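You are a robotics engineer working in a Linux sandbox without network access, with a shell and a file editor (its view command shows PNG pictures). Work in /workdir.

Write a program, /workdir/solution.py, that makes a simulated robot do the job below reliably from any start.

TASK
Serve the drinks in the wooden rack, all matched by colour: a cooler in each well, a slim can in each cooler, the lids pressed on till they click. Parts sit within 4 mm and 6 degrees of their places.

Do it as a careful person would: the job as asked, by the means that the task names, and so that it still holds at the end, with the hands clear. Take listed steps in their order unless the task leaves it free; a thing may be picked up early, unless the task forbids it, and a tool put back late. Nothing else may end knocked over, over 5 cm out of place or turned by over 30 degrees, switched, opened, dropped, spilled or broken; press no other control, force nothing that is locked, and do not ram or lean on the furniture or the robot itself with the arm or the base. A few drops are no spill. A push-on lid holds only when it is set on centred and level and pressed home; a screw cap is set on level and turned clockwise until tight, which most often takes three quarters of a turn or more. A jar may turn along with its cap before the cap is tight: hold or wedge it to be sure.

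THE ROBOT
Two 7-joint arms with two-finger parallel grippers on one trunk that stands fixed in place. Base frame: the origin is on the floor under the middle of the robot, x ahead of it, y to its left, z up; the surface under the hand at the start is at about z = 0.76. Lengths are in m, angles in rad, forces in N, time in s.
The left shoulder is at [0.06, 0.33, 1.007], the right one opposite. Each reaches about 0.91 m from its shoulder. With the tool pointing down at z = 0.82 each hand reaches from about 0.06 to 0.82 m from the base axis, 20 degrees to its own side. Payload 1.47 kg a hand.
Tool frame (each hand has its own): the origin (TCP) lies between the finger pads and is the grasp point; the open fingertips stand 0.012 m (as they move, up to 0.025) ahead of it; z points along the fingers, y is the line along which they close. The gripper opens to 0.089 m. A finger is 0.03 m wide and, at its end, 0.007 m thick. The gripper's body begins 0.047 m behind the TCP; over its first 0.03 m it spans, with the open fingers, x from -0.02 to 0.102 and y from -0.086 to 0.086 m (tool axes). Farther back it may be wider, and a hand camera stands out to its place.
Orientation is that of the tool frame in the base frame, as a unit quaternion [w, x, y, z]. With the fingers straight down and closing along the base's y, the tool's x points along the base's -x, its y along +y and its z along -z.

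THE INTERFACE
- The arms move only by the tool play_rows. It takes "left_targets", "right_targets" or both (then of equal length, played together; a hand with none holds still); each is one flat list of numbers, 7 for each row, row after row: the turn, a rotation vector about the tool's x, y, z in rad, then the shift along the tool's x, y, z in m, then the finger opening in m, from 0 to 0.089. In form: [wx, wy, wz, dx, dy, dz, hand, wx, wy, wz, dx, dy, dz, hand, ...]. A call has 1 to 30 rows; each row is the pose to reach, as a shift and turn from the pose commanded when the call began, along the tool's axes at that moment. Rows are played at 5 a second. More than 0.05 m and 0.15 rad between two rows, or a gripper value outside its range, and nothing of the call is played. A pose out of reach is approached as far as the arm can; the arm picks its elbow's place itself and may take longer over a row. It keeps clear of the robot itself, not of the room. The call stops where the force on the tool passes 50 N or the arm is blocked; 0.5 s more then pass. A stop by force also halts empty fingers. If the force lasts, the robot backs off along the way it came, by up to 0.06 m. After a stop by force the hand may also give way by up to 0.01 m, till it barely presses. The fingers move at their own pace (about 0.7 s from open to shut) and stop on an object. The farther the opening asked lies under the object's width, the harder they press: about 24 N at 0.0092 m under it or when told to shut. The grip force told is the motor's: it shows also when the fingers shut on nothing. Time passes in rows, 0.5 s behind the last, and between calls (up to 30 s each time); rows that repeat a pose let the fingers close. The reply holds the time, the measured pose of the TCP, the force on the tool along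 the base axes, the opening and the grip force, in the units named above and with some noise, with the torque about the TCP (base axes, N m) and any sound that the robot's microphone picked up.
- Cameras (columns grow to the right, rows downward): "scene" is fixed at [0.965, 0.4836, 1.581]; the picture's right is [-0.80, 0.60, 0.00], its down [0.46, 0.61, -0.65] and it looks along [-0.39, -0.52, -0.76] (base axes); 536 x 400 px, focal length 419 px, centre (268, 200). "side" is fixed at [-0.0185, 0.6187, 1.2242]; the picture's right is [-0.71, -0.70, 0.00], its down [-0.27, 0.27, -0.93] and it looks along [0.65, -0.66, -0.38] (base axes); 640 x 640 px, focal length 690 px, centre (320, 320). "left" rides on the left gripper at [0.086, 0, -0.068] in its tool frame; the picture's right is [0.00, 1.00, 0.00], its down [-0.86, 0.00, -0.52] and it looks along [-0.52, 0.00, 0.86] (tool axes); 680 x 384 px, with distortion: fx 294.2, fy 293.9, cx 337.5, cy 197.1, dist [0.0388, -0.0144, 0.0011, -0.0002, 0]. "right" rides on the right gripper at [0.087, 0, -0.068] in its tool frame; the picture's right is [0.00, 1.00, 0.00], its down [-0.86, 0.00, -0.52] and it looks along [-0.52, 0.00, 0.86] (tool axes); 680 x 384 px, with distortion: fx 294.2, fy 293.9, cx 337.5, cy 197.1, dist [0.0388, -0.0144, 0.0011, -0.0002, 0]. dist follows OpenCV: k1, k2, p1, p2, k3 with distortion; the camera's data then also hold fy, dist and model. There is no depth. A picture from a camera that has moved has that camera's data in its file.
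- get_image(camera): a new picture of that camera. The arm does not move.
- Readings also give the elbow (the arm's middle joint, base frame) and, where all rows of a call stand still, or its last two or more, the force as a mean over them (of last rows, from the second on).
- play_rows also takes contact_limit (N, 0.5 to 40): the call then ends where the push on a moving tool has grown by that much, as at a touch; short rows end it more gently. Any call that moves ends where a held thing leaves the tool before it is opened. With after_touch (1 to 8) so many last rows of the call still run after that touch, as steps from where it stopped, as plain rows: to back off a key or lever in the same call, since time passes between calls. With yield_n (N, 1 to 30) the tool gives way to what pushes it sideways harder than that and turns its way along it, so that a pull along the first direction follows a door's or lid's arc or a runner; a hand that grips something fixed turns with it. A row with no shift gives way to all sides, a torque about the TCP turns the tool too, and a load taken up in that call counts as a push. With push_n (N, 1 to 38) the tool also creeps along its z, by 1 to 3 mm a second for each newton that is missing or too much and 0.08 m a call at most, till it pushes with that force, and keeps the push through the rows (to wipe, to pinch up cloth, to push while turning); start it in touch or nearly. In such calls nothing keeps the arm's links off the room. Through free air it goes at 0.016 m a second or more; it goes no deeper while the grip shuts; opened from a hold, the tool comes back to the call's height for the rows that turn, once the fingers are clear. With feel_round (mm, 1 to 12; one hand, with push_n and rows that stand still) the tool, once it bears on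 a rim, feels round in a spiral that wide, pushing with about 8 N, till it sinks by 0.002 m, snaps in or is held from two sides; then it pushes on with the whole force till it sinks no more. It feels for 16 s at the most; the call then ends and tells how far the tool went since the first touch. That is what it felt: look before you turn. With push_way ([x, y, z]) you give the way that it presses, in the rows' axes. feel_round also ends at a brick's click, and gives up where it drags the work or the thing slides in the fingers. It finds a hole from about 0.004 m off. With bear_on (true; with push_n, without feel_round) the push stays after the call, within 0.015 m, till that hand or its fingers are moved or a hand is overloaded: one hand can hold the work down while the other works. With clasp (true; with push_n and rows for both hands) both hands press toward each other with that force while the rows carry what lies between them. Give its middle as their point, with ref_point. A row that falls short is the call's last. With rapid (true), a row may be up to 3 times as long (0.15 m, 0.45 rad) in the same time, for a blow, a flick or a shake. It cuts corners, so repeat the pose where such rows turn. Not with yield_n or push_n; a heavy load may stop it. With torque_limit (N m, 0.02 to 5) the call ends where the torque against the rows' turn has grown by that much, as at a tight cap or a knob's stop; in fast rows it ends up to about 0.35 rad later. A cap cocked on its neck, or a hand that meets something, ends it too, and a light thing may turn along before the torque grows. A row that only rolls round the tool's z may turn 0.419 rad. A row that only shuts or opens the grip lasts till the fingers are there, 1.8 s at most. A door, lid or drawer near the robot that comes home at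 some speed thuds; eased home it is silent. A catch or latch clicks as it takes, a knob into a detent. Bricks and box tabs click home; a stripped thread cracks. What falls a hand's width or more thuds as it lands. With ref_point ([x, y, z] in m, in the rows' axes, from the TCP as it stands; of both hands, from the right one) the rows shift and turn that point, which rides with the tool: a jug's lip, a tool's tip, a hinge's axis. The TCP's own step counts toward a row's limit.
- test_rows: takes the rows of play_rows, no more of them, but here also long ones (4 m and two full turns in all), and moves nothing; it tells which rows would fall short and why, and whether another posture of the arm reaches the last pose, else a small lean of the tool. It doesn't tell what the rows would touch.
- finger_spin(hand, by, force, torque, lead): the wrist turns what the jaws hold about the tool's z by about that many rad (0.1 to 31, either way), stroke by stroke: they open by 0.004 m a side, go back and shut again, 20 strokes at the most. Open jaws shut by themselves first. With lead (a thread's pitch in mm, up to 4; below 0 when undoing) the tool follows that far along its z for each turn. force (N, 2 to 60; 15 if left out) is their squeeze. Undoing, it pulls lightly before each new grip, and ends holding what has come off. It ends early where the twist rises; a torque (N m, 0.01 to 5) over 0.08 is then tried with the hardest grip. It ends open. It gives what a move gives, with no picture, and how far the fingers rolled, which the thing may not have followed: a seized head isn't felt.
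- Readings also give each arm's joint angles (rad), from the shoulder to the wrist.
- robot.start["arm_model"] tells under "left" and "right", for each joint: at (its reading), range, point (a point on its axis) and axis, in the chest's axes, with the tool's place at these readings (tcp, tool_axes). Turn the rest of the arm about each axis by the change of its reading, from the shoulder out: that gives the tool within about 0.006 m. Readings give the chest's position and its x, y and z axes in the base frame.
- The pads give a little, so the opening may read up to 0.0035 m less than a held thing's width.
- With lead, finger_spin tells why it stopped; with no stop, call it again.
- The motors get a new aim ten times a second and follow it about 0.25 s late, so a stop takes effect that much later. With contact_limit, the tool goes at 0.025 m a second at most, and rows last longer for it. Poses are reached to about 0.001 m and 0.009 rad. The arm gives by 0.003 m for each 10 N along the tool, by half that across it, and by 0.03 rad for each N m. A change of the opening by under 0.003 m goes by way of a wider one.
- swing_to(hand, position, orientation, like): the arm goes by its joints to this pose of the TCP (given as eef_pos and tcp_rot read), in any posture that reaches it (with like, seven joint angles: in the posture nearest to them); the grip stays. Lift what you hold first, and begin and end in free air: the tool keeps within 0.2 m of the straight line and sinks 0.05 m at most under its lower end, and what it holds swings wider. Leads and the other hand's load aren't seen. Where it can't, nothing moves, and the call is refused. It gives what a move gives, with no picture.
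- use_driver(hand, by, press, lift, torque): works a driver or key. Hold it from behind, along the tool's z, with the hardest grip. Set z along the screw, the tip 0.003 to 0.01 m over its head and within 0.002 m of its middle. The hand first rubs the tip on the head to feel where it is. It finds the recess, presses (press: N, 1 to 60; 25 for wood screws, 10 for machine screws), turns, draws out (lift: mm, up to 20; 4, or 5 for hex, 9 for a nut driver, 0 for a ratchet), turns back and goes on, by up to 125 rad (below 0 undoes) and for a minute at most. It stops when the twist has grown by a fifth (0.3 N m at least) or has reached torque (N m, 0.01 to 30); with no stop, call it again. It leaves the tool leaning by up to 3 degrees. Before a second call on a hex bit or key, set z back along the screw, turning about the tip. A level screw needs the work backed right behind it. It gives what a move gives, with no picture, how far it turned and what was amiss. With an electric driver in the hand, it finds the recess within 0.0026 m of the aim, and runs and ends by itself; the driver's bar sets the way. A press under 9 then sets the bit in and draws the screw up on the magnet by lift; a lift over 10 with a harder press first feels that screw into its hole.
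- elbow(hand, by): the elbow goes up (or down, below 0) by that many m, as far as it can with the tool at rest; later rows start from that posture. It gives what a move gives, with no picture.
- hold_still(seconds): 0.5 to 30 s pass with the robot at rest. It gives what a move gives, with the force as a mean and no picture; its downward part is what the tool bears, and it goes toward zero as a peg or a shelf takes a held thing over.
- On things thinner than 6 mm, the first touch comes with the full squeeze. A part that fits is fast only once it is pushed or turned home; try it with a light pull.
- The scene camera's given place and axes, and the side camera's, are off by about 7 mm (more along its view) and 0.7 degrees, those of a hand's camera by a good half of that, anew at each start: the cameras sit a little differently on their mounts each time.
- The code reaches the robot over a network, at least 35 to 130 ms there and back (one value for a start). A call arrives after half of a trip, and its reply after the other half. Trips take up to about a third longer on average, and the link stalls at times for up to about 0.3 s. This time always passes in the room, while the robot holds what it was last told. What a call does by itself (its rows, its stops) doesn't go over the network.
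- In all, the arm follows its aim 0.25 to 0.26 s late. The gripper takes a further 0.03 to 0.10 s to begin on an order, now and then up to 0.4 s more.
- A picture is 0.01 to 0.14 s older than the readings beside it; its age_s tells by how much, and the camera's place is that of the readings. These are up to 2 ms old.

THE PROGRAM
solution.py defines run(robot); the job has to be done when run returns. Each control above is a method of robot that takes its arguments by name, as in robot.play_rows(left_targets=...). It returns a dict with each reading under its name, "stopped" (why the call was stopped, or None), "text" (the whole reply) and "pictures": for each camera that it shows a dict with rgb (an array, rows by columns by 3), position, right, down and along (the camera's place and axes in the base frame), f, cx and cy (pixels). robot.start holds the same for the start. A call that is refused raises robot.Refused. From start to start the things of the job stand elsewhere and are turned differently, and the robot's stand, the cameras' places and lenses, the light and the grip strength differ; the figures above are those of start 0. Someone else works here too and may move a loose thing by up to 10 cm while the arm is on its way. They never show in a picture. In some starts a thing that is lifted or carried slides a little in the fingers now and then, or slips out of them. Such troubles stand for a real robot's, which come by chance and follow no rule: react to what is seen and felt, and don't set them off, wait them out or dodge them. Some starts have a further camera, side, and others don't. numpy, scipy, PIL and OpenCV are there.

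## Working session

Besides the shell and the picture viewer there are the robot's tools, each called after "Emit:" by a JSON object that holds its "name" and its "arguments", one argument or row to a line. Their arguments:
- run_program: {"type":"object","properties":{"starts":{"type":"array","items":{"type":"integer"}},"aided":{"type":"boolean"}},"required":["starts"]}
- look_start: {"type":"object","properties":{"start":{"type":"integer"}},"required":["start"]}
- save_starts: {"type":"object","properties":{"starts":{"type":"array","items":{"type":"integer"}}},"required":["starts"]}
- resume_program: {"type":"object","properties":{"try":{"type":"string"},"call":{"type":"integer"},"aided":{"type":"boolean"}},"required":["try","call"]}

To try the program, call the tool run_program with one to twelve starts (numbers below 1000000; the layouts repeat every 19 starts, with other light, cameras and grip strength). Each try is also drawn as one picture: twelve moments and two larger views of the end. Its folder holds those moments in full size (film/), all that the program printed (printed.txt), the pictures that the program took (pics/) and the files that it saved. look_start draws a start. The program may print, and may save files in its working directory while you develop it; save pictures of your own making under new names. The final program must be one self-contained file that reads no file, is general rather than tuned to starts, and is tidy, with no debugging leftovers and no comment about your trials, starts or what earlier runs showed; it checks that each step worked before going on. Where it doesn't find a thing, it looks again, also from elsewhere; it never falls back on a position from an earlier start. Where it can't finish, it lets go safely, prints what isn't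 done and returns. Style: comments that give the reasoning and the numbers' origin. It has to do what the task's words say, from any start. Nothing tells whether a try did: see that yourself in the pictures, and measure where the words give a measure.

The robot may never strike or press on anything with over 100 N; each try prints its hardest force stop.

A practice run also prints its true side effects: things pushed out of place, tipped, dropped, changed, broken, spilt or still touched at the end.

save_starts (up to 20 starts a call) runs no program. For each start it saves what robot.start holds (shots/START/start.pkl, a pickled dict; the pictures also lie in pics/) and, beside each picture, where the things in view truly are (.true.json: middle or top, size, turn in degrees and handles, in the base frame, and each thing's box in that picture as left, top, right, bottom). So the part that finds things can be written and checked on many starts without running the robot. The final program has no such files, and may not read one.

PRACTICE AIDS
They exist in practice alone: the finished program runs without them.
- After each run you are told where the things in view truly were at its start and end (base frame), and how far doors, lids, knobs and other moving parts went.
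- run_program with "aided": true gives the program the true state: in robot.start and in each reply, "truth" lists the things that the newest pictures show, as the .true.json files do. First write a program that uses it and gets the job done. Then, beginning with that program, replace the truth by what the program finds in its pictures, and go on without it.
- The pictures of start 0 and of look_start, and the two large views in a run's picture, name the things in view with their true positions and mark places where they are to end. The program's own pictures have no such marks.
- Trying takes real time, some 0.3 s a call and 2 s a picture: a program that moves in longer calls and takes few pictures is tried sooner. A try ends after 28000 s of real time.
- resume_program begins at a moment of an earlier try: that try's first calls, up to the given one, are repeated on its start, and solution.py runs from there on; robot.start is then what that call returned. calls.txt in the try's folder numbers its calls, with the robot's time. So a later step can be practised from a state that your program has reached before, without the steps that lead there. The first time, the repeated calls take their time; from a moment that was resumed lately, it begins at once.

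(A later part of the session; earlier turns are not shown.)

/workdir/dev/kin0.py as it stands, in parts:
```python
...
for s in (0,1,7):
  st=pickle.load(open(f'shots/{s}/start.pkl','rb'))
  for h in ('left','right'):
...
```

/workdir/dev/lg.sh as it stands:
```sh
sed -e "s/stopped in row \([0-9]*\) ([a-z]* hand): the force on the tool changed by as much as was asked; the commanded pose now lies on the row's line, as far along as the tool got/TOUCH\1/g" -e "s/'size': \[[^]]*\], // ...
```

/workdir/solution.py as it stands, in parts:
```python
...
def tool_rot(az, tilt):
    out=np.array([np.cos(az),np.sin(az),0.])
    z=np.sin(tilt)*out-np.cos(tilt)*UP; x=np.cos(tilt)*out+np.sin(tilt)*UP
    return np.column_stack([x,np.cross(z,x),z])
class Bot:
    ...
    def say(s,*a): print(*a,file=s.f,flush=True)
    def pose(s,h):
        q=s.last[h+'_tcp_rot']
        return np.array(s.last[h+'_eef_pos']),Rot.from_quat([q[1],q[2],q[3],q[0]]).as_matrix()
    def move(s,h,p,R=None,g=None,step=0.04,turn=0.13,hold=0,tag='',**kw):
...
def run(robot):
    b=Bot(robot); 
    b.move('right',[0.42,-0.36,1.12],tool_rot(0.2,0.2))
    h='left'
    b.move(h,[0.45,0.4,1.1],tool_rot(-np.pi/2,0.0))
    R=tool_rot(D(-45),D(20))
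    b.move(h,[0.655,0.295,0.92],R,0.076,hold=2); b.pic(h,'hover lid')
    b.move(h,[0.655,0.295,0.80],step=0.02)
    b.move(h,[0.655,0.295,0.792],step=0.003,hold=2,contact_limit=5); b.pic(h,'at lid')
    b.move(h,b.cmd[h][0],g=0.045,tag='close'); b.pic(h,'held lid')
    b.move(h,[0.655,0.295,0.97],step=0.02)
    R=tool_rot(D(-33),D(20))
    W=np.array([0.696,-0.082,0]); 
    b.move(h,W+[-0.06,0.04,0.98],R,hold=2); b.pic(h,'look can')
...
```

View /workdir/dev/a.png

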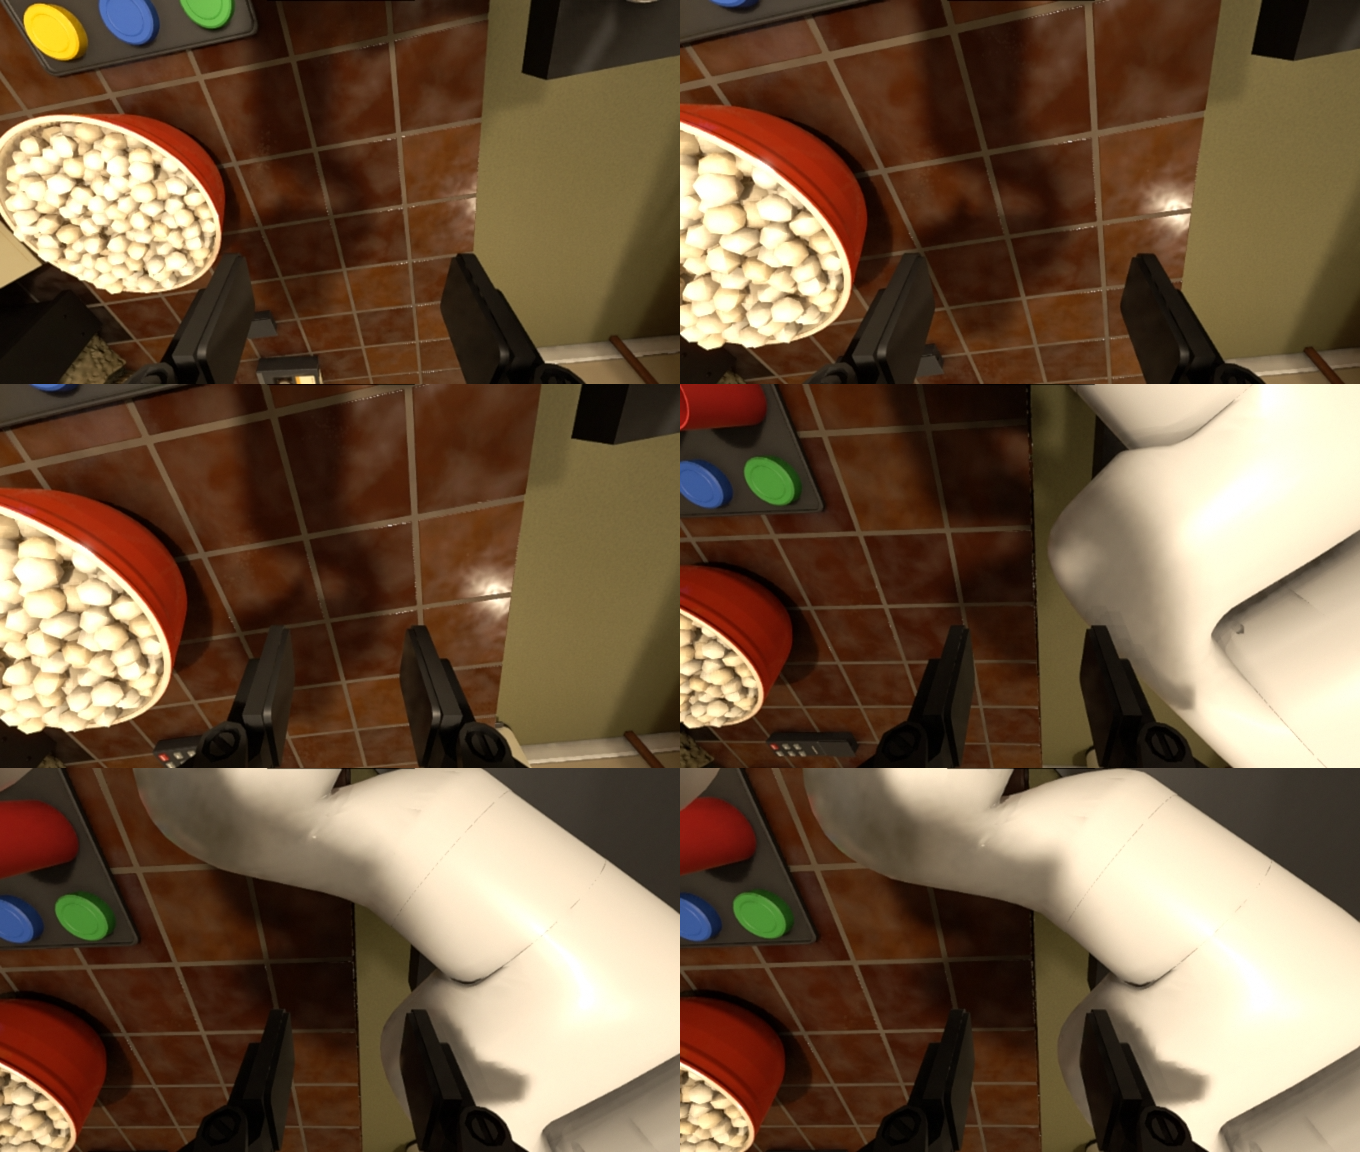

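```bash
cd /workdir; python3 - <<'E'
import pickle
for s in range(19):
    st=pickle.load(open(f'shots/{s}/start.pkl','rb')); print(s,st['left_joint angles'],st['right_joint angles'][6])
s=open('solution.py').read()
s=s.replace("""    b.move(h,[0.45,0.4,1.1],tool_rot(-np.pi/2,0.0))
""","""    q=Rot.from_matrix(tool_rot(0,0.3)).as_quat()
    b.last=robot.swing_to(hand=h,position=[0.48,0.35,1.1],orientation=[float(q[i]) for i in (3,0,1,2)],like=[0,-0.4,0,2.2,0,0.9,0]); b.cmd[h]=b.pose(h); b.say(b.last['text'])
""")
open('solution.py','w').write(s)
E
```

```text
0 [0.679, -0.307, -0.264, 2.164, -0.082, 1.276, -2.691] -2.449
1 [-0.785, -0.25, -0.047, 1.871, -0.01, 1.52, 2.313] -2.648
2 [0.668, -0.326, -0.272, 2.225, -0.093, 1.232, -2.702] -2.475
3 [1.285, -0.241, -0.731, 2.004, -0.164, 1.321, -2.534] -2.429
4 [-0.778, -0.686, 0.503, 2.19, 0.311, 1.574, 2.766] -2.436
5 [0.661, -0.342, -0.255, 2.046, -0.086, 1.429, -2.709] -2.435
6 [1.065, -0.412, -0.386, 2.03, -0.152, 1.496, -2.423] -2.412
7 [-0.923, -0.265, 0.143, 2.142, 0.04, 1.264, 2.346] -2.438
8 [0.689, -0.255, -0.248, 2.122, -0.065, 1.267, -2.674] -2.405
9 [-0.932, -0.269, 0.14, 2.002, 0.037, 1.407, 2.339] -2.424
10 [-0.417, 0.145, -0.291, 1.513, 0.042, 1.491, 2.433] -2.428
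11 [0.66, -0.386, -0.286, 2.227, -0.112, 1.288, -2.717] -2.426
12 [0.677, -0.278, -0.257, 2.197, -0.075, 1.215, -2.686] -2.445
13 [-0.918, -0.269, 0.145, 2.093, 0.04, 1.316, 2.353] -2.431
14 [-0.695, -0.258, -0.056, 2.175, -0.016, 1.223, 2.398] -2.447
15 [1.536, -0.527, -1.114, 2.086, -0.483, 1.335, -2.538] -2.429
16 [0.696, -0.244, -0.243, 2.065, -0.061, 1.316, -2.667] -2.421
17 [1.155, -0.661, -0.461, 2.11, -0.278, 1.637, -2.379] -2.478
18 [-0.977, -0.255, 0.126, 1.887, 0.031, 1.508, 2.285] -2.419
```

Emit:
{"name": "resume_program", "arguments": {
  "try": "runs/005_start1",
  "call": 62,
  "aided": true
}}

```text
start 1: the program ran to its end; ended at 164 s after 45 calls; force stops 0; side effects: none; picture: runs/007_start1/film.png
truly, at the start (base frame, m): drinks rack middle [0.745, -0.13, 0.777], turned -90.0 degrees; red can cooler middle [0.563, 0.205, 0.809], turned -90.0 degrees; slim red can middle [0.59, -0.057, 0.827], turned -74.0 degrees; yellow can cooler middle [0.747, 0.115, 0.809], turned -90.0 degrees; slim yellow can middle [0.563, 0.115, 0.832], turned -96.0 degrees; green can cooler middle [0.655, 0.205, 0.809], turned -90.0 degrees; slim green can middle [0.563, 0.025, 0.832], turned -82.0 degrees; blue can cooler middle [0.747, 0.025, 0.809], turned -90.0 degrees; slim blue can middle [0.655, 0.115, 0.832], turned -68.0 degrees; red can lid middle [0.747, 0.205, 0.773], turned -90.0 degrees; yellow can lid middle [0.747, 0.295, 0.773], turned -90.0 degrees; green can lid middle [0.563, 0.295, 0.773], turned -90.0 degrees; blue can lid middle [0.655, 0.295, 0.773], turned -90.0 degrees; salt shaker middle [0.59, -0.21, 0.804], turned -90.0 degrees; tumbler middle [0.61, -0.35, 0.806], turned -90.0 degrees; serving tray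 middle [0.655, 0.16, 0.764], turned -90.0 degrees
truly, at the end (base frame, m): drinks rack middle [0.745, -0.13, 0.777], turned -90.0 degrees; red can cooler middle [0.563, 0.205, 0.809], turned -90.0 degrees; slim red can middle [0.698, -0.083, 0.846], turned -62.0 degrees; yellow can cooler middle [0.747, 0.115, 0.809], turned -90.0 degrees; slim yellow can middle [0.563, 0.115, 0.832], turned -96.0 degrees; green can cooler middle [0.655, 0.205, 0.809], turned -90.0 degrees; slim green can middle [0.563, 0.025, 0.832], turned -82.0 degrees; blue can cooler middle [0.698, -0.083, 0.818], turned -102.0 degrees; slim blue can middle [0.655, 0.115, 0.832], turned -68.0 degrees; red can lid middle [0.747, 0.205, 0.773], turned -90.0 degrees; yellow can lid middle [0.747, 0.295, 0.773], turned -90.0 degrees; green can lid middle [0.563, 0.295, 0.773], turned -90.0 degrees; blue can lid middle [0.698, -0.083, 0.916], turned -78.0 degrees; salt shaker middle [0.59, -0.21, 0.804], turned -90.0 degrees; serving tray middle [0.655, 0.16, 0.764], turned -90.0 degrees; tumbler middle [0.61, -0.35, 0.806], turned -90.0 degrees
```

```bash
cd /workdir; sh dev/lg.sh runs/007_start1/log.txt 230 | grep -v "^right\|^chest\|^left_[fmg]" ;  python3 - <<'E'
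import pickle, numpy as np, cv2
L=pickle.load(open('runs/007_start1/log.pkl','rb'))
ims=[r['pictures'][cam]['rgb'] for tag,cam,r,st in L if cam=='left']
ims=[ims[i] for i in (0,2,3,6,9,10)]
cv2.imwrite('dev/a.png',np.vstack([np.hstack(ims[i:i+2]) for i in range(0,len(ims),2)])[...,::-1])
E
```

```text
 t 95.7 p [ 420.9 -362.1 1115.6] e [ 0.9 -2.1 -4.4] w [7.19 1.38 8.07] F [0.7, 0.0, -0.7] M [0.0, 0.01, 0.02] g 0.089 0.0  
time_s: 99.1
left_eef_pos: [0.4802, 0.3502, 1.1005]
left_tcp_rot: [0.002, 0.989, -0.001, 0.15]
left_joint angles: [-0.016, -0.435, -0.033, 2.175, 0.003, 1.1, -0.051]
left_elbow: [-0.0138, 0.3319, 1.2939]
 t 101.6 p [653.2 296.5 921.1] e [-1.8  1.5  1.1] w [0.89 0.61 1.79] F [0.1, -0.1, 0.1] M [0.0, -0.04, 0.0] g 0.0757 0.0  
 t 103.5 p [653.1 295.5 798.4] e [-1.9  0.5 -1.6] w [0.89 0.61 1.79] F [0.0, -0.3, 0.6] M [0.02, -0.01, 0.01] g 0.0757 0.1  
 t 105.1 p [652.2 295.3 791.8] e [-2.8  0.3 -0.2] w [0.89 0.61 1.79] F [-0.1, -0.4, -0.3] M [-0.02, -0.04, -0.01] g 0.0757 0.1  
close t 106.3 p [652.3 295.4 792. ] e [-2.7  0.4  0. ] w [0.89 0.61 1.79] F [-0.3, 0.6, 0.2] M [-0.01, -0.01, 0.02] g 0.0561 28.3  
 t 108.8 p [656.  295.5 969.4] e [ 1.   0.5 -0.6] w [1.64 2.43 1.66] F [0.1, 0.4, 0.2] M [-0.03, -0.04, -0.01] g 0.0561 27.6  
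 t 111.7 p [636.7 -42.2 977.9] e [ 0.7 -0.2 -2.1] w [ 4.73 -0.47  0.02] F [0.1, 0.6, 0.0] M [0.01, -0.04, 0.02] g 0.0561 27.4  
 t 113.2 p [700.7 -79.2 948.6] e [ 0.7  2.8 -3.4] w [ 4.73 -0.47  0.02] F [0.6, -0.4, -0.3] M [-0.02, -0.01, 0.0] g 0.0561 27.2  
 t 114.4 p [700.9 -79.4 940.1] e [ 0.9  2.6 -2.9] w [ 4.73 -0.47  0.02] F [-0.3, -1.2, 0.2] M [-0.01, 0.01, 0.0] g 0.0561 27.2  
lid0.004 t 116.0 p [700.7 -80.5 940.1] e [ 0.7  1.5 20.1] w [2.51 0.19 1.57] F [0.7, 0.1, 1.0] M [-0.02, 0.03, 0.01] g 0.0561 27.3 TOUCH5 ["TOUCH5"]
[{'name': 'blue can lid', 'centre': [0.703, -0.082, 0.921], 'yaw': -78.0, 'tilt': 0, 'foot_top_z': [0.913, 0.929]}]
 t 117.2 p [697.5 -81.1 952.4] e [-0.5  0.9  0.4] w [ 2.22 -0.65 -1.56] F [0.3, -0.6, -0.4] M [-0.01, -0.01, -0.03] g 0.0561 26.8  
 t 118.4 p [698.4 -82.9 942. ] e [ 0.4 -0.9 -1. ] w [ 2.22 -0.65 -1.56] F [0.4, 0.4, 0.2] M [-0.01, -0.01, 0.0] g 0.0561 27.2  
lid0.002 t 120.5 p [697.8 -81.9 940. ] e [-0.2  0.1 20. ] w [0. 0. 0.] F [-0.6, 0.0, -0.5] M [-0.02, -0.01, 0.0] g 0.0561 27.1 TOUCH7 ["TOUCH7"]
[{'name': 'blue can lid', 'centre': [0.7, -0.083, 0.921], 'yaw': -78.0, 'tilt': 0, 'foot_top_z': [0.913, 0.929]}]
 t 121.7 p [695.4 -81.9 950.8] e [-0.6  0.1 -1.2] w [ 2.22 -0.65 -1.56] F [-0.1, -0.6, 0.7] M [0.02, 0.01, 0.0] g 0.0561 27.2  
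 t 122.9 p [695.9 -83.2 941.6] e [-0.1 -1.2 -1.4] w [ 2.22 -0.65 -1.56] F [-0.2, 0.5, 0.2] M [0.03, 0.0, 0.0] g 0.0561 27.0  
lid0.0 t 124.9 p [695.3 -82.2 939. ] e [-0.7 -0.2 19. ] w [ 2.22 -0.65 -1.56] F [0.3, -0.5, 0.2] M [0.0, 0.01, 0.0] g 0.0561 27.5 TOUCH7 ["TOUCH7"]
[{'name': 'blue can lid', 'centre': [0.697, -0.083, 0.92], 'yaw': -78.0, 'tilt': 0, 'foot_top_z': [0.912, 0.928]}]
press6 t 128.2 p [696.  -81.9 935.3] e [ 0.7  0.3 11.3] w [-3.78  1.12 -0.66] F [-0.9, -0.5, 1.4] M [-0.04, 0.0, 0.01] g 0.0561 27.2 TOUCH12 ['heard: snap', "TOUCH12"]
[{'name': 'blue can lid', 'centre': [0.698, -0.083, 0.916], 'yaw': -78.0, 'tilt': 0, 'foot_top_z': [0.908, 0.924]}]
press10 t 131.6 p [697.6 -82.6 935.5] e [ 1.6 -0.7 15.2] w [0. 0. 0.] F [0.8, 0.4, 0.8] M [-0.06, -0.03, -0.04] g 0.0561 26.7 TOUCH13 ["TOUCH13"]
[{'name': 'blue can lid', 'centre': [0.699, -0.084, 0.916], 'yaw': -78.0, 'tilt': 1, 'foot_top_z': [0.908, 0.925]}]
press15 t 135.9 p [697.5 -82.7 935.5] e [-0.1 -0.1 15. ] w [-4.79 -9.22 -0.4 ] F [0.3, -0.7, 2.1] M [-0.15, -0.02, -0.02] g 0.0561 27.3 TOUCH16 ["TOUCH16"]
[{'name': 'blue can lid', 'centre': [0.7, -0.084, 0.916], 'yaw': -78.0, 'tilt': 1, 'foot_top_z': [0.908, 0.925]}]
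open t 137.2 p [696.3 -82.1 934.6] e [-1.2  0.6 -0.9] w [ 3.46 11.67 -0.04] F [-0.1, 0.9, -0.8] M [0.05, -0.04, -0.01] g 0.0795 0.0  
 t 138.7 p [697.2 -84.6 994.3] e [-0.3 -1.9 -1.2] w [ 3.46 11.67 -0.04] F [0.2, 0.2, -0.1] M [0.03, 0.01, -0.01] g 0.0795 0.0  
[{'name': 'slim red can', 'centre': [0.698, -0.083, 0.846], 'yaw': -63.0, 'tilt': 0, 'foot_top_z': [0.779, 0.913]}] [{'name': 'blue can lid', 'centre': [0.698, -0.083, 0.916], 'yaw': -78.0, 'tilt': 0, 'foot_top_z': [0.908, 0.924]}
shut t 140.2 p [697.2 -84.5 994.3] e [-0.3 -1.8 -1.2] w [ 3.46 11.67 -0.04] F [0.8, 0.3, 0.2] M [-0.01, -0.02, 0.03] g 0.0 17.5  
 t 141.2 p [700.4 -86.7 957.8] e [-0.45 -1.55 -0.16] w [ 6.01 13.33  0.76] F [0.7, 0.1, -1.3] M [0.02, 0.01, 0.01] g 0.0 17.5  
push5 t 144.2 p [700.  -85.5 952. ] e [-0.85 -0.35 22.04] w [ 3.46 11.67 -0.04] F [-1.0, -0.1, 1.1] M [-0.01, -0.01, -0.05] g 0.0 22.1 TOUCH12 ["TOUCH12"]
[{'name': 'blue can lid', 'centre': [0.698, -0.083, 0.916], 'yaw': -78.0, 'tilt': 0, 'foot_top_z': [0.908, 0.924]}]
push15 t 148.7 p [699.7 -85.1 952.1] e [-0.3  0.4 28.1] w [-2.9  -9.78 -0.06] F [-0.8, -0.7, 3.0] M [-0.03, 0.02, 0.0] g 0.0 22.0 TOUCH19 ["TOUCH19"]
[{'name': 'blue can lid', 'centre': [0.698, -0.082, 0.916], 'yaw': -78.0, 'tilt': 0, 'foot_top_z': [0.908, 0.924]}]
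push25 t 155.5 p [700.4 -85.9 952. ] e [ 0.7 -0.8 27.9] w [-3.67  1.46 -0.12] F [0.2, 0.9, 2.6] M [0.01, 0.01, -0.01] g 0.0 22.5 TOUCH29 ["TOUCH29"]
[{'name': 'blue can lid', 'centre': [0.699, -0.083, 0.916], 'yaw': -78.0, 'tilt': 0, 'foot_top_z': [0.908, 0.924]}]
push35 t 162.1 p [701.3 -86.7 952.1] e [ 0.9 -0.8 28.1] w [ -8.03 -18.88   1.47] F [-5.2, 2.9, 26.3] M [0.13, 0.2, 0.04] g 0.0 22.3  
[{'name': 'blue can lid', 'centre': [0.7, -0.084, 0.916], 'yaw': -78.0, 'tilt': 1, 'foot_top_z': [0.907, 0.925]}]
 t 163.6 p [698.2 -87.1 983.3] e [-2.2 -1.2 -0.7] w [11.77  5.09  1.84] F [-0.5, -0.1, 0.3] M [0.0, -0.02, -0.04] g 0.0886 0.2  
[{'name': 'slim red can', 'centre': [0.698, -0.083, 0.846], 'yaw': -62.0, 'tilt': 0, 'foot_top_z': [0.779, 0.913]}] [{'name': 'blue can lid', 'centre': [0.698, -0.083, 0.916], 'yaw': -78.0, 'tilt': 0, 'foot_top_z': [0.908, 0.924]}
```

View /workdir/dev/a.png

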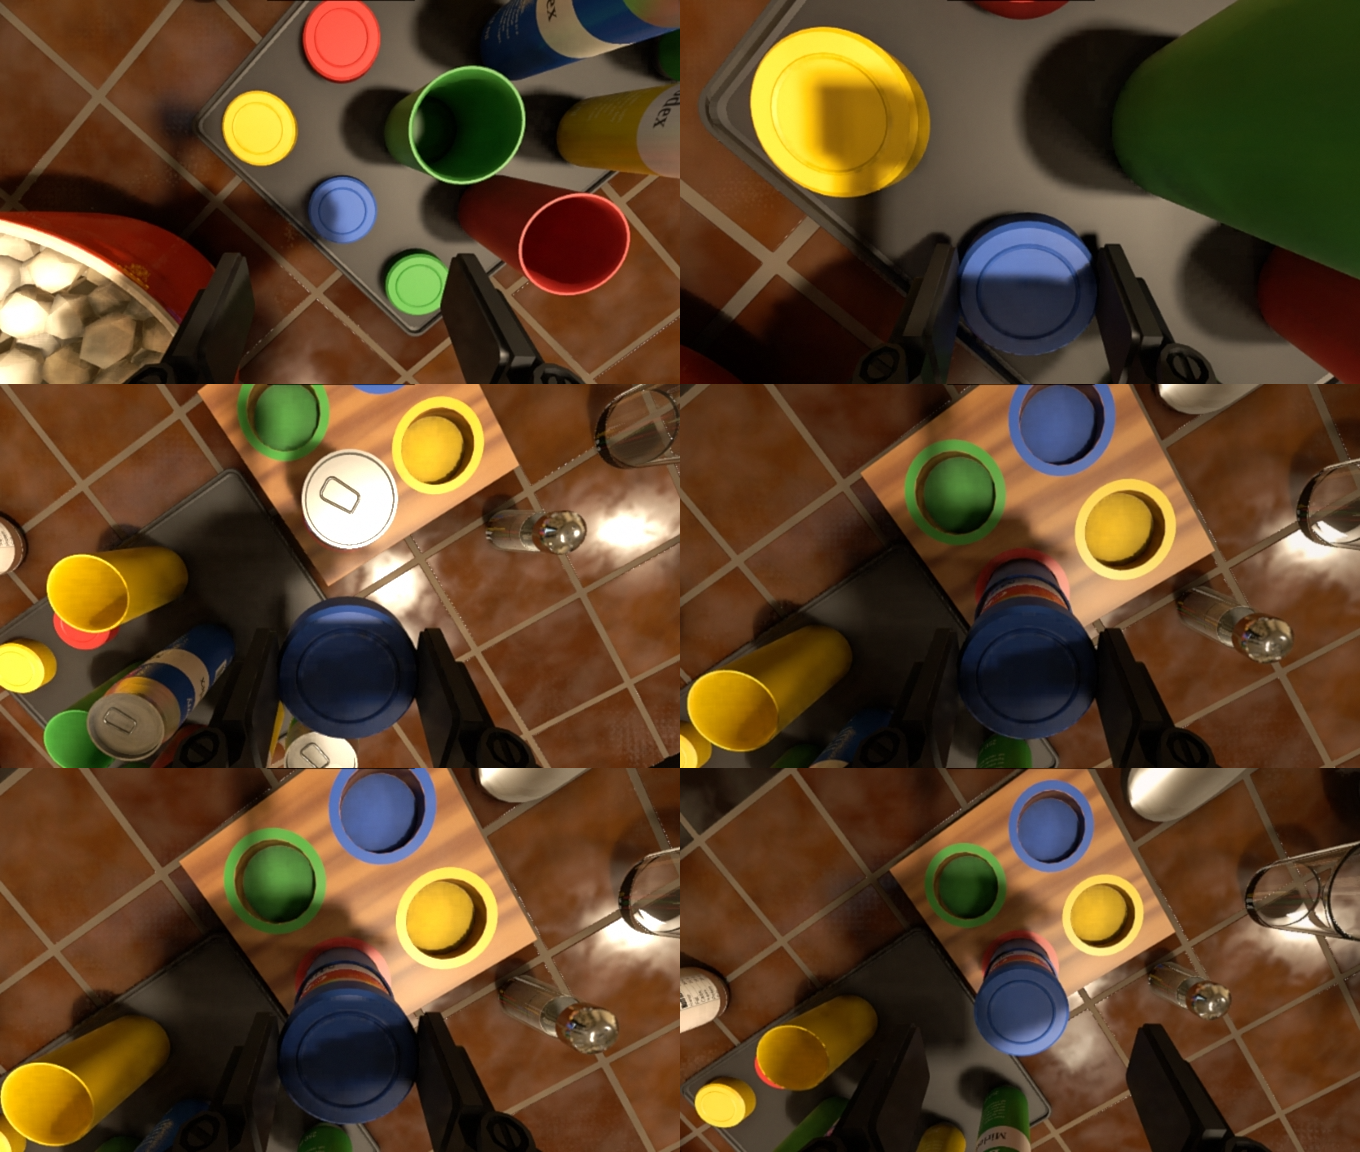

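```bash
cd /workdir; mkdir -p src; cat > dev/stats.py <<'E'
import pickle, glob, numpy as np, cv2
np.set_printoptions(precision=2, suppress=True, linewidth=200)
def proj(c,P):
    R=np.array([c['right'],c['down'],c['along']]);Q=(P-c['position'])@R.T
    x,y=Q[:,0]/Q[:,2],Q[:,1]/Q[:,2]
    k1,k2,p1,p2,k3=c['dist'];r2=x*x+y*y;g=1+k1*r2+k2*r2*r2
    x,y=x*g+2*p1*x*y+p2*(r2+2*x*x),y*g+p1*(r2+2*y*y)+2*p2*x*y
    return np.c_[c['f']*x+c['cx'],c.get('fy',c['f'])*y+c['cy']]
from collections import defaultdict
for f in sorted(glob.glob('runs/004*/log.pkl')):
    L=pickle.load(open(f,'rb'))
    S=defaultdict(list)
    for tag,cam,r,st in L:
        c=r['pictures'][cam]; hsv=cv2.cvtColor(c['rgb'].astype(np.float32)/255,cv2.COLOR_RGB2HSV)
        def samp(name,P):
            uv=proj(c,np.array(P))
            ok=(uv[:,0]>0)&(uv[:,0]<679)&(uv[:,1]>0)&(uv[:,1]<245)
            if ok.mean()>0.9:
                v=hsv[uv[ok,1].round().astype(int),uv[ok,0].round().astype(int)];v[:,0]=(v[:,0]+60)%360-60
                S[name,cam].append(np.median(v,0))
        a=np.arange(24)*np.pi/12;C=np.c_[np.cos(a),np.sin(a),0*a]
        for t in r['truth']:
            p=np.r_[t['centre'][:2],t['foot_top_z'][1]]
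            if 'lid' in t['name'] or 'cooler' in t['name']: samp(t['name'],p+0.015*C)
            if 'slim' in t['name']: samp('cantop',p+0.015*C)
            if 'rack' in t['name']:
                y=np.radians(t['yaw']+90);Rz=np.array([[np.cos(y),-np.sin(y),0],[np.sin(y),np.cos(y),0],[0,0,1]])
                for n,o in dict(red=(-1,1),green=(1,1),blue=(1,-1),yellow=(-1,-1)).items(): samp(n+' well',p+Rz@np.r_[o,0]*0.048+0.0355*C)
                samp('wood',p+0.015*C)
        for x,y in((0.42,0.3),(0.42,-0.2),(0.9,-0.2),(0.45,0)): samp('table',[x,y,0.76]+0.03*C)
    print(f)
    for n in sorted(set(k[0] for k in S)):
        if 'cooler' in n and 'red' not in n and 'yellow' not in n or 'green' in n or 'blue' in n and 'well' not in n: continue
        print(f'{n:18s}',*[f"{cam[0]} h {np.percentile(np.array(S[n,cam])[:,0],[0,50,100]).round()} s {np.percentile(np.array(S[n,cam])[:,1],[0,50,100])} v {np.percentile(np.array(S[n,cam])[:,2],[0,100])}" for cam in('left','right') if S[n,cam]])
E
python3 dev/stats.py | head -34
```

```text
Traceback (most recent call last):
  File "/workdir/dev/stats.py", line 23, in <module>
    p=np.r_[t['centre'][:2],t['foot_top_z'][1]]
                            ~^^^^^^^^^^^^^^
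KeyError: 'foot_top_z'
```

```bash
cd /workdir; sed -i "s/            p=np.r_\[t\['centre'\]/            if 'foot_top_z' not in t: continue\n&/" dev/stats.py; python3 dev/stats.py | head -31
```

```text
runs/004_start16/log.pkl
blue well          l h [223. 223. 224.] s [0.52 0.53 0.54] v [0.59 0.61] r h [221. 223. 224.] s [0.36 0.45 0.49] v [0.4 0.6]
cantop             l h [  0.  43. 213.] s [0.   0.17 0.26] v [0.53 1.  ] r h [ 0. 39. 47.] s [0.   0.27 0.33] v [0.53 1.  ]
red can cooler     l h [1. 3. 6.] s [0.79 0.93 0.98] v [0.2 0.3] r h [5. 5. 5.] s [0.9 0.9 0.9] v [0.48 0.48]
red can lid        l h [5. 6. 7.] s [0.66 0.74 0.79] v [0.54 0.99] r h [ 6. 18. 44.] s [0.73 0.76 1.  ] v [0.83 1.  ]
red well           l h [7. 7. 8.] s [0.68 0.69 0.69] v [0.85 0.87] r h [ 7.  9. 11.] s [0.62 0.73 0.81] v [0.59 0.96]
table              l h [24. 26. 29.] s [0.41 0.43 0.78] v [0.26 0.42] r h [24. 25. 26.] s [0.48 0.77 0.83] v [0.27 0.53]
wood               l h [27. 28. 28.] s [0.61 0.62 0.62] v [0.64 0.66] r h [27. 28. 28.] s [0.55 0.64 0.73] v [0.41 0.75]
yellow can cooler  l h [38. 40. 43.] s [0.94 1.   1.  ] v [0.36 0.56] r h [36. 41. 44.] s [1. 1. 1.] v [0.33 0.76]
yellow can lid     l h [44. 47. 54.] s [0.69 0.88 0.97] v [0.49 1.  ] r h [52. 53. 56.] s [0.66 0.67 0.68] v [0.97 1.  ]
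yellow well        l h [46. 47. 47.] s [0.78 0.81 0.83] v [0.95 0.97] r h [43. 48. 51.] s [0.63 0.68 0.79] v [0.86 1.  ]
runs/004_start3/log.pkl
blue well          l h [28. 28. 28.] s [0.51 0.52 0.52] v [0.57 0.57] r h [224. 225. 227.] s [0.42 0.49 0.53] v [0.28 0.53]
cantop             l h [  0.  57. 180.] s [0.   0.07 0.17] v [0.76 1.  ] r h [18. 34. 35.] s [0.06 0.31 0.37] v [0.4  0.89]
red can cooler     l h [1. 2. 6.] s [0.85 0.96 0.98] v [0.19 0.25] r h [5. 5. 5.] s [0.92 0.92 0.92] v [0.43 0.43]
red can lid        l h [5. 6. 7.] s [0.66 0.73 0.75] v [0.82 0.88] r h [ 6.  6. 34.] s [0.76 0.82 0.95] v [0.65 0.89]
red well           l h [13. 14. 14.] s [0.68 0.69 0.69] v [0.75 0.77] r h [7. 8. 8.] s [0.73 0.76 0.77] v [0.71 0.81]
table              l h [24. 27. 33.] s [0.3  0.44 0.74] v [0.25 0.57] r h [20. 22. 26.] s [0.49 0.82 0.85] v [0.2  0.43]
wood               l h [27. 28. 28.] s [0.61 0.61 0.62] v [0.61 0.62] r h [25. 25. 25.] s [0.65 0.68 0.69] v [0.4  0.63]
yellow can cooler  l h [36. 38. 39.] s [0.9 1.  1. ] v [0.25 0.38] r h [28. 39. 41.] s [0.99 1.   1.  ] v [0.21 0.59]
yellow can lid     l h [45. 48. 51.] s [0.72 0.84 0.93] v [0.58 0.98] r h [45. 46. 46.] s [0.79 0.79 0.81] v [0.91 0.95]
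yellow well        l h [37. 38. 38.] s [0.77 0.78 0.79] v [0.7  0.72] r h [41. 43. 44.] s [0.76 0.8  0.88] v [0.76 0.91]
runs/004_start32/log.pkl
blue well          l h [221. 221. 221.] s [0.55 0.56 0.57] v [0.44 0.49] r h [223. 224. 225.] s [0.32 0.53 0.6 ] v [0.37 0.49]
cantop             l h [ 0. 47. 48.] s [0.   0.19 0.24] v [0.34 1.  ] r h [12. 43. 45.] s [0.02 0.19 0.29] v [0.43 0.87]
red can cooler     l h [1. 3. 7.] s [0.71 0.9  0.98] v [0.19 0.27] r h [3. 3. 3.] s [0.91 0.91 0.91] v [0.35 0.35]
red can lid        l h [5. 5. 6.] s [0.66 0.75 0.8 ] v [0.43 0.83] r h [  5.   5. 218.] s [0.63 0.74 0.77] v [0.37 0.76]
red well           l h [8. 8. 8.] s [0.66 0.67 0.68] v [0.64 0.69] r h [ 8.  8. 11.] s [0.62 0.72 0.8 ] v [0.44 0.77]
table              l h [22. 27. 29.] s [0.42 0.48 0.85] v [0.2  0.32] r h [22. 23. 27.] s [0.17 0.8  0.82] v [0.18 0.72]
wood               l h [28. 28. 28.] s [0.61 0.62 0.63] v [0.53 0.54] r h [27. 27. 29.] s [0.53 0.63 0.72] v [0.31 0.58]
yellow can cooler  l h [42. 43. 44.] s [1. 1. 1.] v [0.36 0.47] r h [32. 43. 45.] s [0.99 1.   1.  ] v [0.2  0.55]
```

```bash
cd /workdir; cat > src/a_head.py <<'E'
"""Serve four drinks in the rack: coolers into wells, cans into coolers, lids onto cans.

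Every part is an upright cylinder, so it is found as a level circle in the hand cameras'
pictures. Units are metres, radians and newtons; places are in the base frame.
"""
from dataclasses import dataclass

import cv2
import numpy as np
from scipy import ndimage
from scipy.optimize import least_squares
from scipy.spatial.transform import Rotation

UP = np.array([0.0, 0.0, 1.0])
COLOURS = ("red", "yellow", "green", "blue")
HANDS = ("left", "right")
SIDE = {"left": 1.0, "right": -1.0}


@dataclass(frozen=True)
class Shape:
    radius: float
    height: float
    edges: tuple      # radii of the circles that show on the top, outermost first


SHAPES = {
    "well": Shape(0.0390, 0.034, (0.0390, 0.0320)),
    "cooler": Shape(0.0305, 0.088, (0.0305, 0.0285)),
    "can": Shape(0.0265, 0.134, (0.0250,)),
    "lid": Shape(0.0280, 0.016, (0.0278,)),
}
TABLE = 0.76
TRAY = 0.765


def turn(vector):
    return Rotation.from_rotvec(vector).as_matrix()


def turn_between(a, b):
    """The rotation vector, in a's axes, that takes orientation a to b."""
    return Rotation.from_matrix(a.T @ b).as_rotvec()


def unit(v):
    return v / np.maximum(np.linalg.norm(v, axis=-1, keepdims=True), 1e-9)


def level(azimuth):
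    """Horizontal unit vectors."""
    return np.stack([np.cos(azimuth), np.sin(azimuth), np.zeros_like(azimuth)], axis=-1)


def at_height(point, z):
    return np.array([point[0], point[1], z])
E
cat > src/b_grip.py <<'E'


# ---------------------------------------------------------------- the hand's shape

OPEN = 0.089
CAMERA = np.array([0.086, 0.0, -0.068])


def finger_tip(opening):
    """How far the fingertips stand ahead of the TCP: they ride on 55 mm parallel links."""
    return np.sqrt(0.055 ** 2 - (opening / 2 - 0.009) ** 2) - 0.030


def finger_outline(opening):
    """The outer side of one finger, from its tip to the knuckle, as (y, z) in tool axes."""
    half, tip = opening / 2, finger_tip(opening)
    knuckle = (np.interp(opening, (0.0, 0.07, OPEN), (0.054, 0.082, 0.086)),
               np.interp(opening, (0.0, 0.07, OPEN), (-0.038, -0.056, -0.066)))
    return np.array([(half, tip), (half + 0.007, tip), (half + 0.0135, tip - 0.011),
                     (half + 0.0135, tip - 0.040), (half + 0.020, tip - 0.047), knuckle])
E
cat > src/c_see.py <<'E'


# ---------------------------------------------------------------- pictures

def colour_labels(rgb):
    """Per pixel: an index into COLOURS, GREY, DARK or OTHER."""
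    hue, saturation, value = cv2.split(cv2.cvtColor(rgb / np.float32(255), cv2.COLOR_RGB2HSV))
    labels = np.full(hue.shape, OTHER, np.uint8)
    labels[saturation < 0.42] = GREY
    # Wood and tiles have hues of 20 to 30 degrees, between red and yellow. Yellow in deep
    # shade comes close to that, but is fully saturated.
    labels[((hue < 16) | (hue > 335)) & (saturation > 0.5)] = 0
    labels[(hue < 68) & (((hue > 34) & (saturation > 0.55)) | ((hue > 28) & (saturation > 0.94)))] = 1
    labels[(hue > 78) & (hue < 170) & (saturation > 0.3)] = 2
    labels[(hue > 195) & (hue < 270) & (saturation > 0.27)] = 3
    labels[value < 0.05] = DARK
    return labels


GREY, DARK, OTHER, UNSEEN = 4, 5, 6, 7


class View:
    """One picture. `mount` is the camera's error (turn, shift), shared by all its pictures."""

    def __init__(self, picture, mount, opening=None):
        self.mount = mount
        self.given_position = np.array(picture["position"], float)
        axes = np.array([picture["right"], picture["down"], picture["along"]], float)
        self.given_axes = Rotation.from_matrix(axes).as_matrix()
        self.focal = np.array([picture["f"], picture.get("fy", picture["f"])])
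        self.middle = np.array([picture["cx"], picture["cy"]])
        self.dist = np.array(picture.get("dist", np.zeros(5)), float)
        self.rgb = np.asarray(picture["rgb"])
        # The square root lifts the hand's shadow without blowing up the grain as a log would.
        self.tone = np.sqrt(cv2.GaussianBlur(self.rgb.astype(np.float32), (0, 0), 0.6) + 4) * 16
        self.labels = colour_labels(cv2.GaussianBlur(self.rgb.astype(np.float32), (0, 0), 0.9))
        self.usable = np.zeros(self.labels.shape, np.uint8)
        self.usable[3:-2, 2:-2] = 1
        if opening is not None:
            self.hide_fingers(opening)

    @property
    def axes(self):
        return turn(self.mount[:3]) @ self.given_axes

    @property
    def position(self):
        return self.given_position + self.mount[3:] @ self.given_axes

    def tool_pose(self):
        """The hand's pose at the picture's time; the camera looks 31.2 degrees off the fingers."""
        s, c = 0.5180, 0.8554
        rotation = self.given_axes.T @ np.array([[0, 1, 0], [-c, 0, -s], [-s, 0, c]])
        return self.given_position - rotation @ CAMERA, rotation

    def hide(self, points, margin=4):
        """Takes the convex hull of these points out of use."""
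        hull = cv2.convexHull(np.clip(self.project(points), -2000, 2000).astype(np.int32))
        cv2.fillConvexPoly(self.usable, hull, 0)
        cv2.polylines(self.usable, [hull], True, 0, 2 * margin)

    def hide_fingers(self, opening):
        position, rotation = self.tool_pose()
        outline = finger_outline(opening)
        root = (opening / 2 - 0.002, outline[4, 1])
        for part in (np.vstack([outline[:4], root]), np.vstack([outline[3:], root])):
            for side in (-1, 1):
                corners = [(x, side * y, z) for x in (-0.016, 0.016) for y, z in part]
                self.hide(position + np.array(corners) @ rotation.T, margin=6)

    def project(self, points):
        local = (points - self.position) @ self.axes.T
        depth = np.maximum(local[..., 2], 1e-3)
        x, y = local[..., 0] / depth, local[..., 1] / depth
        k1, k2, p1, p2, k3 = self.dist
        r2 = np.minimum(x * x + y * y, 2.2)      # the lens model folds back past the corners
        gain = 1 + r2 * (k1 + r2 * (k2 + r2 * k3))
        u = x * gain + 2 * p1 * x * y + p2 * (r2 + 2 * x * x)
        v = y * gain + p1 * (r2 + 2 * y * y) + 2 * p2 * x * y
        return np.stack([u, v], axis=-1) * self.focal + self.middle

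    def directions(self, pixels):
        """Rays through pixels, in the camera's own axes."""
        flat = ((pixels - self.middle) / self.focal).reshape(-1, 1, 2)
        flat = cv2.undistortPoints(flat, np.eye(3), self.dist).reshape(-1, 2)
        return np.column_stack([flat, np.ones(len(flat))])

    def sample(self, image, pixels, blend=True, outside=0):
        grid = np.clip(pixels, -1e4, 1e4).astype(np.float32)
        grid = grid.reshape(-1, pixels.shape[-2], 2)
        values = cv2.remap(image, grid, None, cv2.INTER_LINEAR if blend else cv2.INTER_NEAREST,
                           borderValue=outside)
        return values.reshape(pixels.shape[:-1] + image.shape[2:])

    def labels_at(self, points):
        pixels = self.project(points)
        labels = self.sample(self.labels, pixels, False, UNSEEN)
        return np.where(self.sample(self.usable, pixels, False) > 0, labels, UNSEEN)

    def pixel_size(self, point):
        return max((point - self.position) @ self.axes[2], 0.03) / self.focal[0]


def ground_grid(low, high, step):
    x, y = np.meshgrid(np.arange(low[0], high[0], step), np.arange(low[1], high[1], step),
                       indexing="ij")
    return np.stack([x, y, np.zeros_like(x)], axis=-1)


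def circle_scores(view, grid, z, radii):
    """For each cell: how much of a level circle round it runs along edges (1 = all of it)."""
    step = grid[1, 0, 0] - grid[0, 0, 0]
    pixels = view.project(grid + z * UP)
    coarse = step / view.pixel_size(at_height(view.position, z))
    tone = cv2.GaussianBlur(view.tone, (0, 0), 0.4 * coarse) if coarse > 1.5 else view.tone
    plan = view.sample(tone, pixels)
    seen = cv2.erode(view.sample(view.usable, pixels, False), np.ones((3, 3))).astype(np.float32)
    gx = cv2.Sobel(plan, cv2.CV_32F, 0, 1, scale=1 / 8)
    gy = cv2.Sobel(plan, cv2.CV_32F, 1, 0, scale=1 / 8)
    xx, yy, xy = (gx * gx).sum(-1), (gy * gy).sum(-1), (gx * gy).sum(-1)
    weight = seen / (xx + yy + 6.0 ** 2)         # all edges well above the grain count alike
    span = np.arange(-int(radii[0] / step) - 2, int(radii[0] / step) + 3) * step
    dx, dy = np.meshgrid(span, span, indexing="ij")
    ring = sum(np.exp(-0.5 * ((np.hypot(dx, dy) - r) / (0.45 * step)) ** 2) for r in radii)
    ring = (ring / ring.sum()).astype(np.float32)
    angle = 2 * np.arctan2(dy, dx)
    return (cv2.filter2D((xx - yy) * weight, -1, ring * np.cos(angle).astype(np.float32))
            + cv2.filter2D(2 * xy * weight, -1, ring * np.sin(angle).astype(np.float32)))
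E
cat > dev/load.py <<'E'
import pickle, glob, sys, time, numpy as np
np.set_printoptions(precision=2, suppress=True, linewidth=200)
exec(''.join(open(f).read() for f in sorted(glob.glob('/workdir/src/[a-y]_*.py'))),globals())
def load(f,mounts=None):
    L=pickle.load(open(f,'rb')); mounts=mounts or {h:np.zeros(6) for h in HANDS}; views=[]; T={}
    for tag,cam,r,st in L:
        if cam in HANDS:
            v=View(r['pictures'][cam],mounts[cam],st[cam+'_grip_width']); v.tag=tag; v.hand=cam; v.truth=truth(r); v.st=st; views.append(v)
        for k,p in truth(r).items(): T.setdefault(k,p)
    return views,mounts,T
def truth(r):
    T={}
    for t in r.get('truth',[]):
        if 'foot_top_z' not in t: continue
        n=t['name'].split();p=np.r_[t['centre'][:2],t['foot_top_z'][1]]
        if n[0]=='slim': T['can',n[1]]=p
        elif n[-1] in('cooler','lid'): T[n[-1],n[0]]=p
        elif n[-1]=='rack':
            Rz=turn([0,0,np.radians(t['yaw']+90)])
            for c,o in dict(red=(-1,1),green=(1,1),blue=(1,-1),yellow=(-1,-1)).items(): T['well',c]=p+Rz@np.r_[o,0]*0.048
    return T
E
cat > dev/t1.py <<'E'
from load import *
views,mounts,T=load('runs/004_start32/log.pkl')
grid=ground_grid((0.3,-0.6),(1.0,0.7),0.002)
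t=time.time();out=[]
for kind,sh in SHAPES.items():
    z=(TABLE if kind=='well' else 0.763)+sh.height
    S=np.array([cv2.dilate(circle_scores(v,grid,z,sh.edges),np.ones((3,3))) for v in views])
    V=np.maximum(S-0.3,0).sum(0)
    pk=np.argwhere((V==ndimage.maximum_filter(V,15))&(V>0.3)); pk=sorted(pk,key=lambda p:-V[tuple(p)])[:8]
    print(kind)
    for p in pk:
        xy=grid[tuple(p)][:2]; k=min(T,key=lambda k:np.linalg.norm(T[k][:2]-xy))
        print('  ',xy*1000,V[tuple(p)].round(2),k,(np.linalg.norm(T[k][:2]-xy)*1000).round(1),np.sort(S[:,p[0],p[1]])[::-1][:7])
print(time.time()-t)
v=views[5];pal=np.array([[255,0,0],[255,255,0],[0,255,0],[0,0,255],[160,160,160],[0,0,0],[90,60,30]],np.uint8)
cv2.imwrite('dev/a.png',np.vstack([np.hstack([np.where(v.usable[...,None]>0,v.rgb,v.rgb//2+100),pal[v.labels]]) for v in (views[5],views[11])])[...,::-1])
E
PYTHONPATH=dev python3 dev/t1.py
```

```text
Traceback (most recent call last):
  File "/workdir/dev/t1.py", line 1, in <module>
    from load import *
  File "/workdir/dev/load.py", line 3, in <module>
    exec(''.join(open(f).read() for f in sorted(glob.glob('/workdir/src/[a-y]_*.py'))),globals())
    ~~~~^^^^^^^^^^^^^^^^^^^^^^^^^^^^^^^^^^^^^^^^^^^^^^^^^^^^^^^^^^^^^^^^^^^^^^^^^^^^^^^^^^^^^^^^^
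  File "<string>", line 8, in <module>
ModuleNotFoundError: No module named 'cv2'
```

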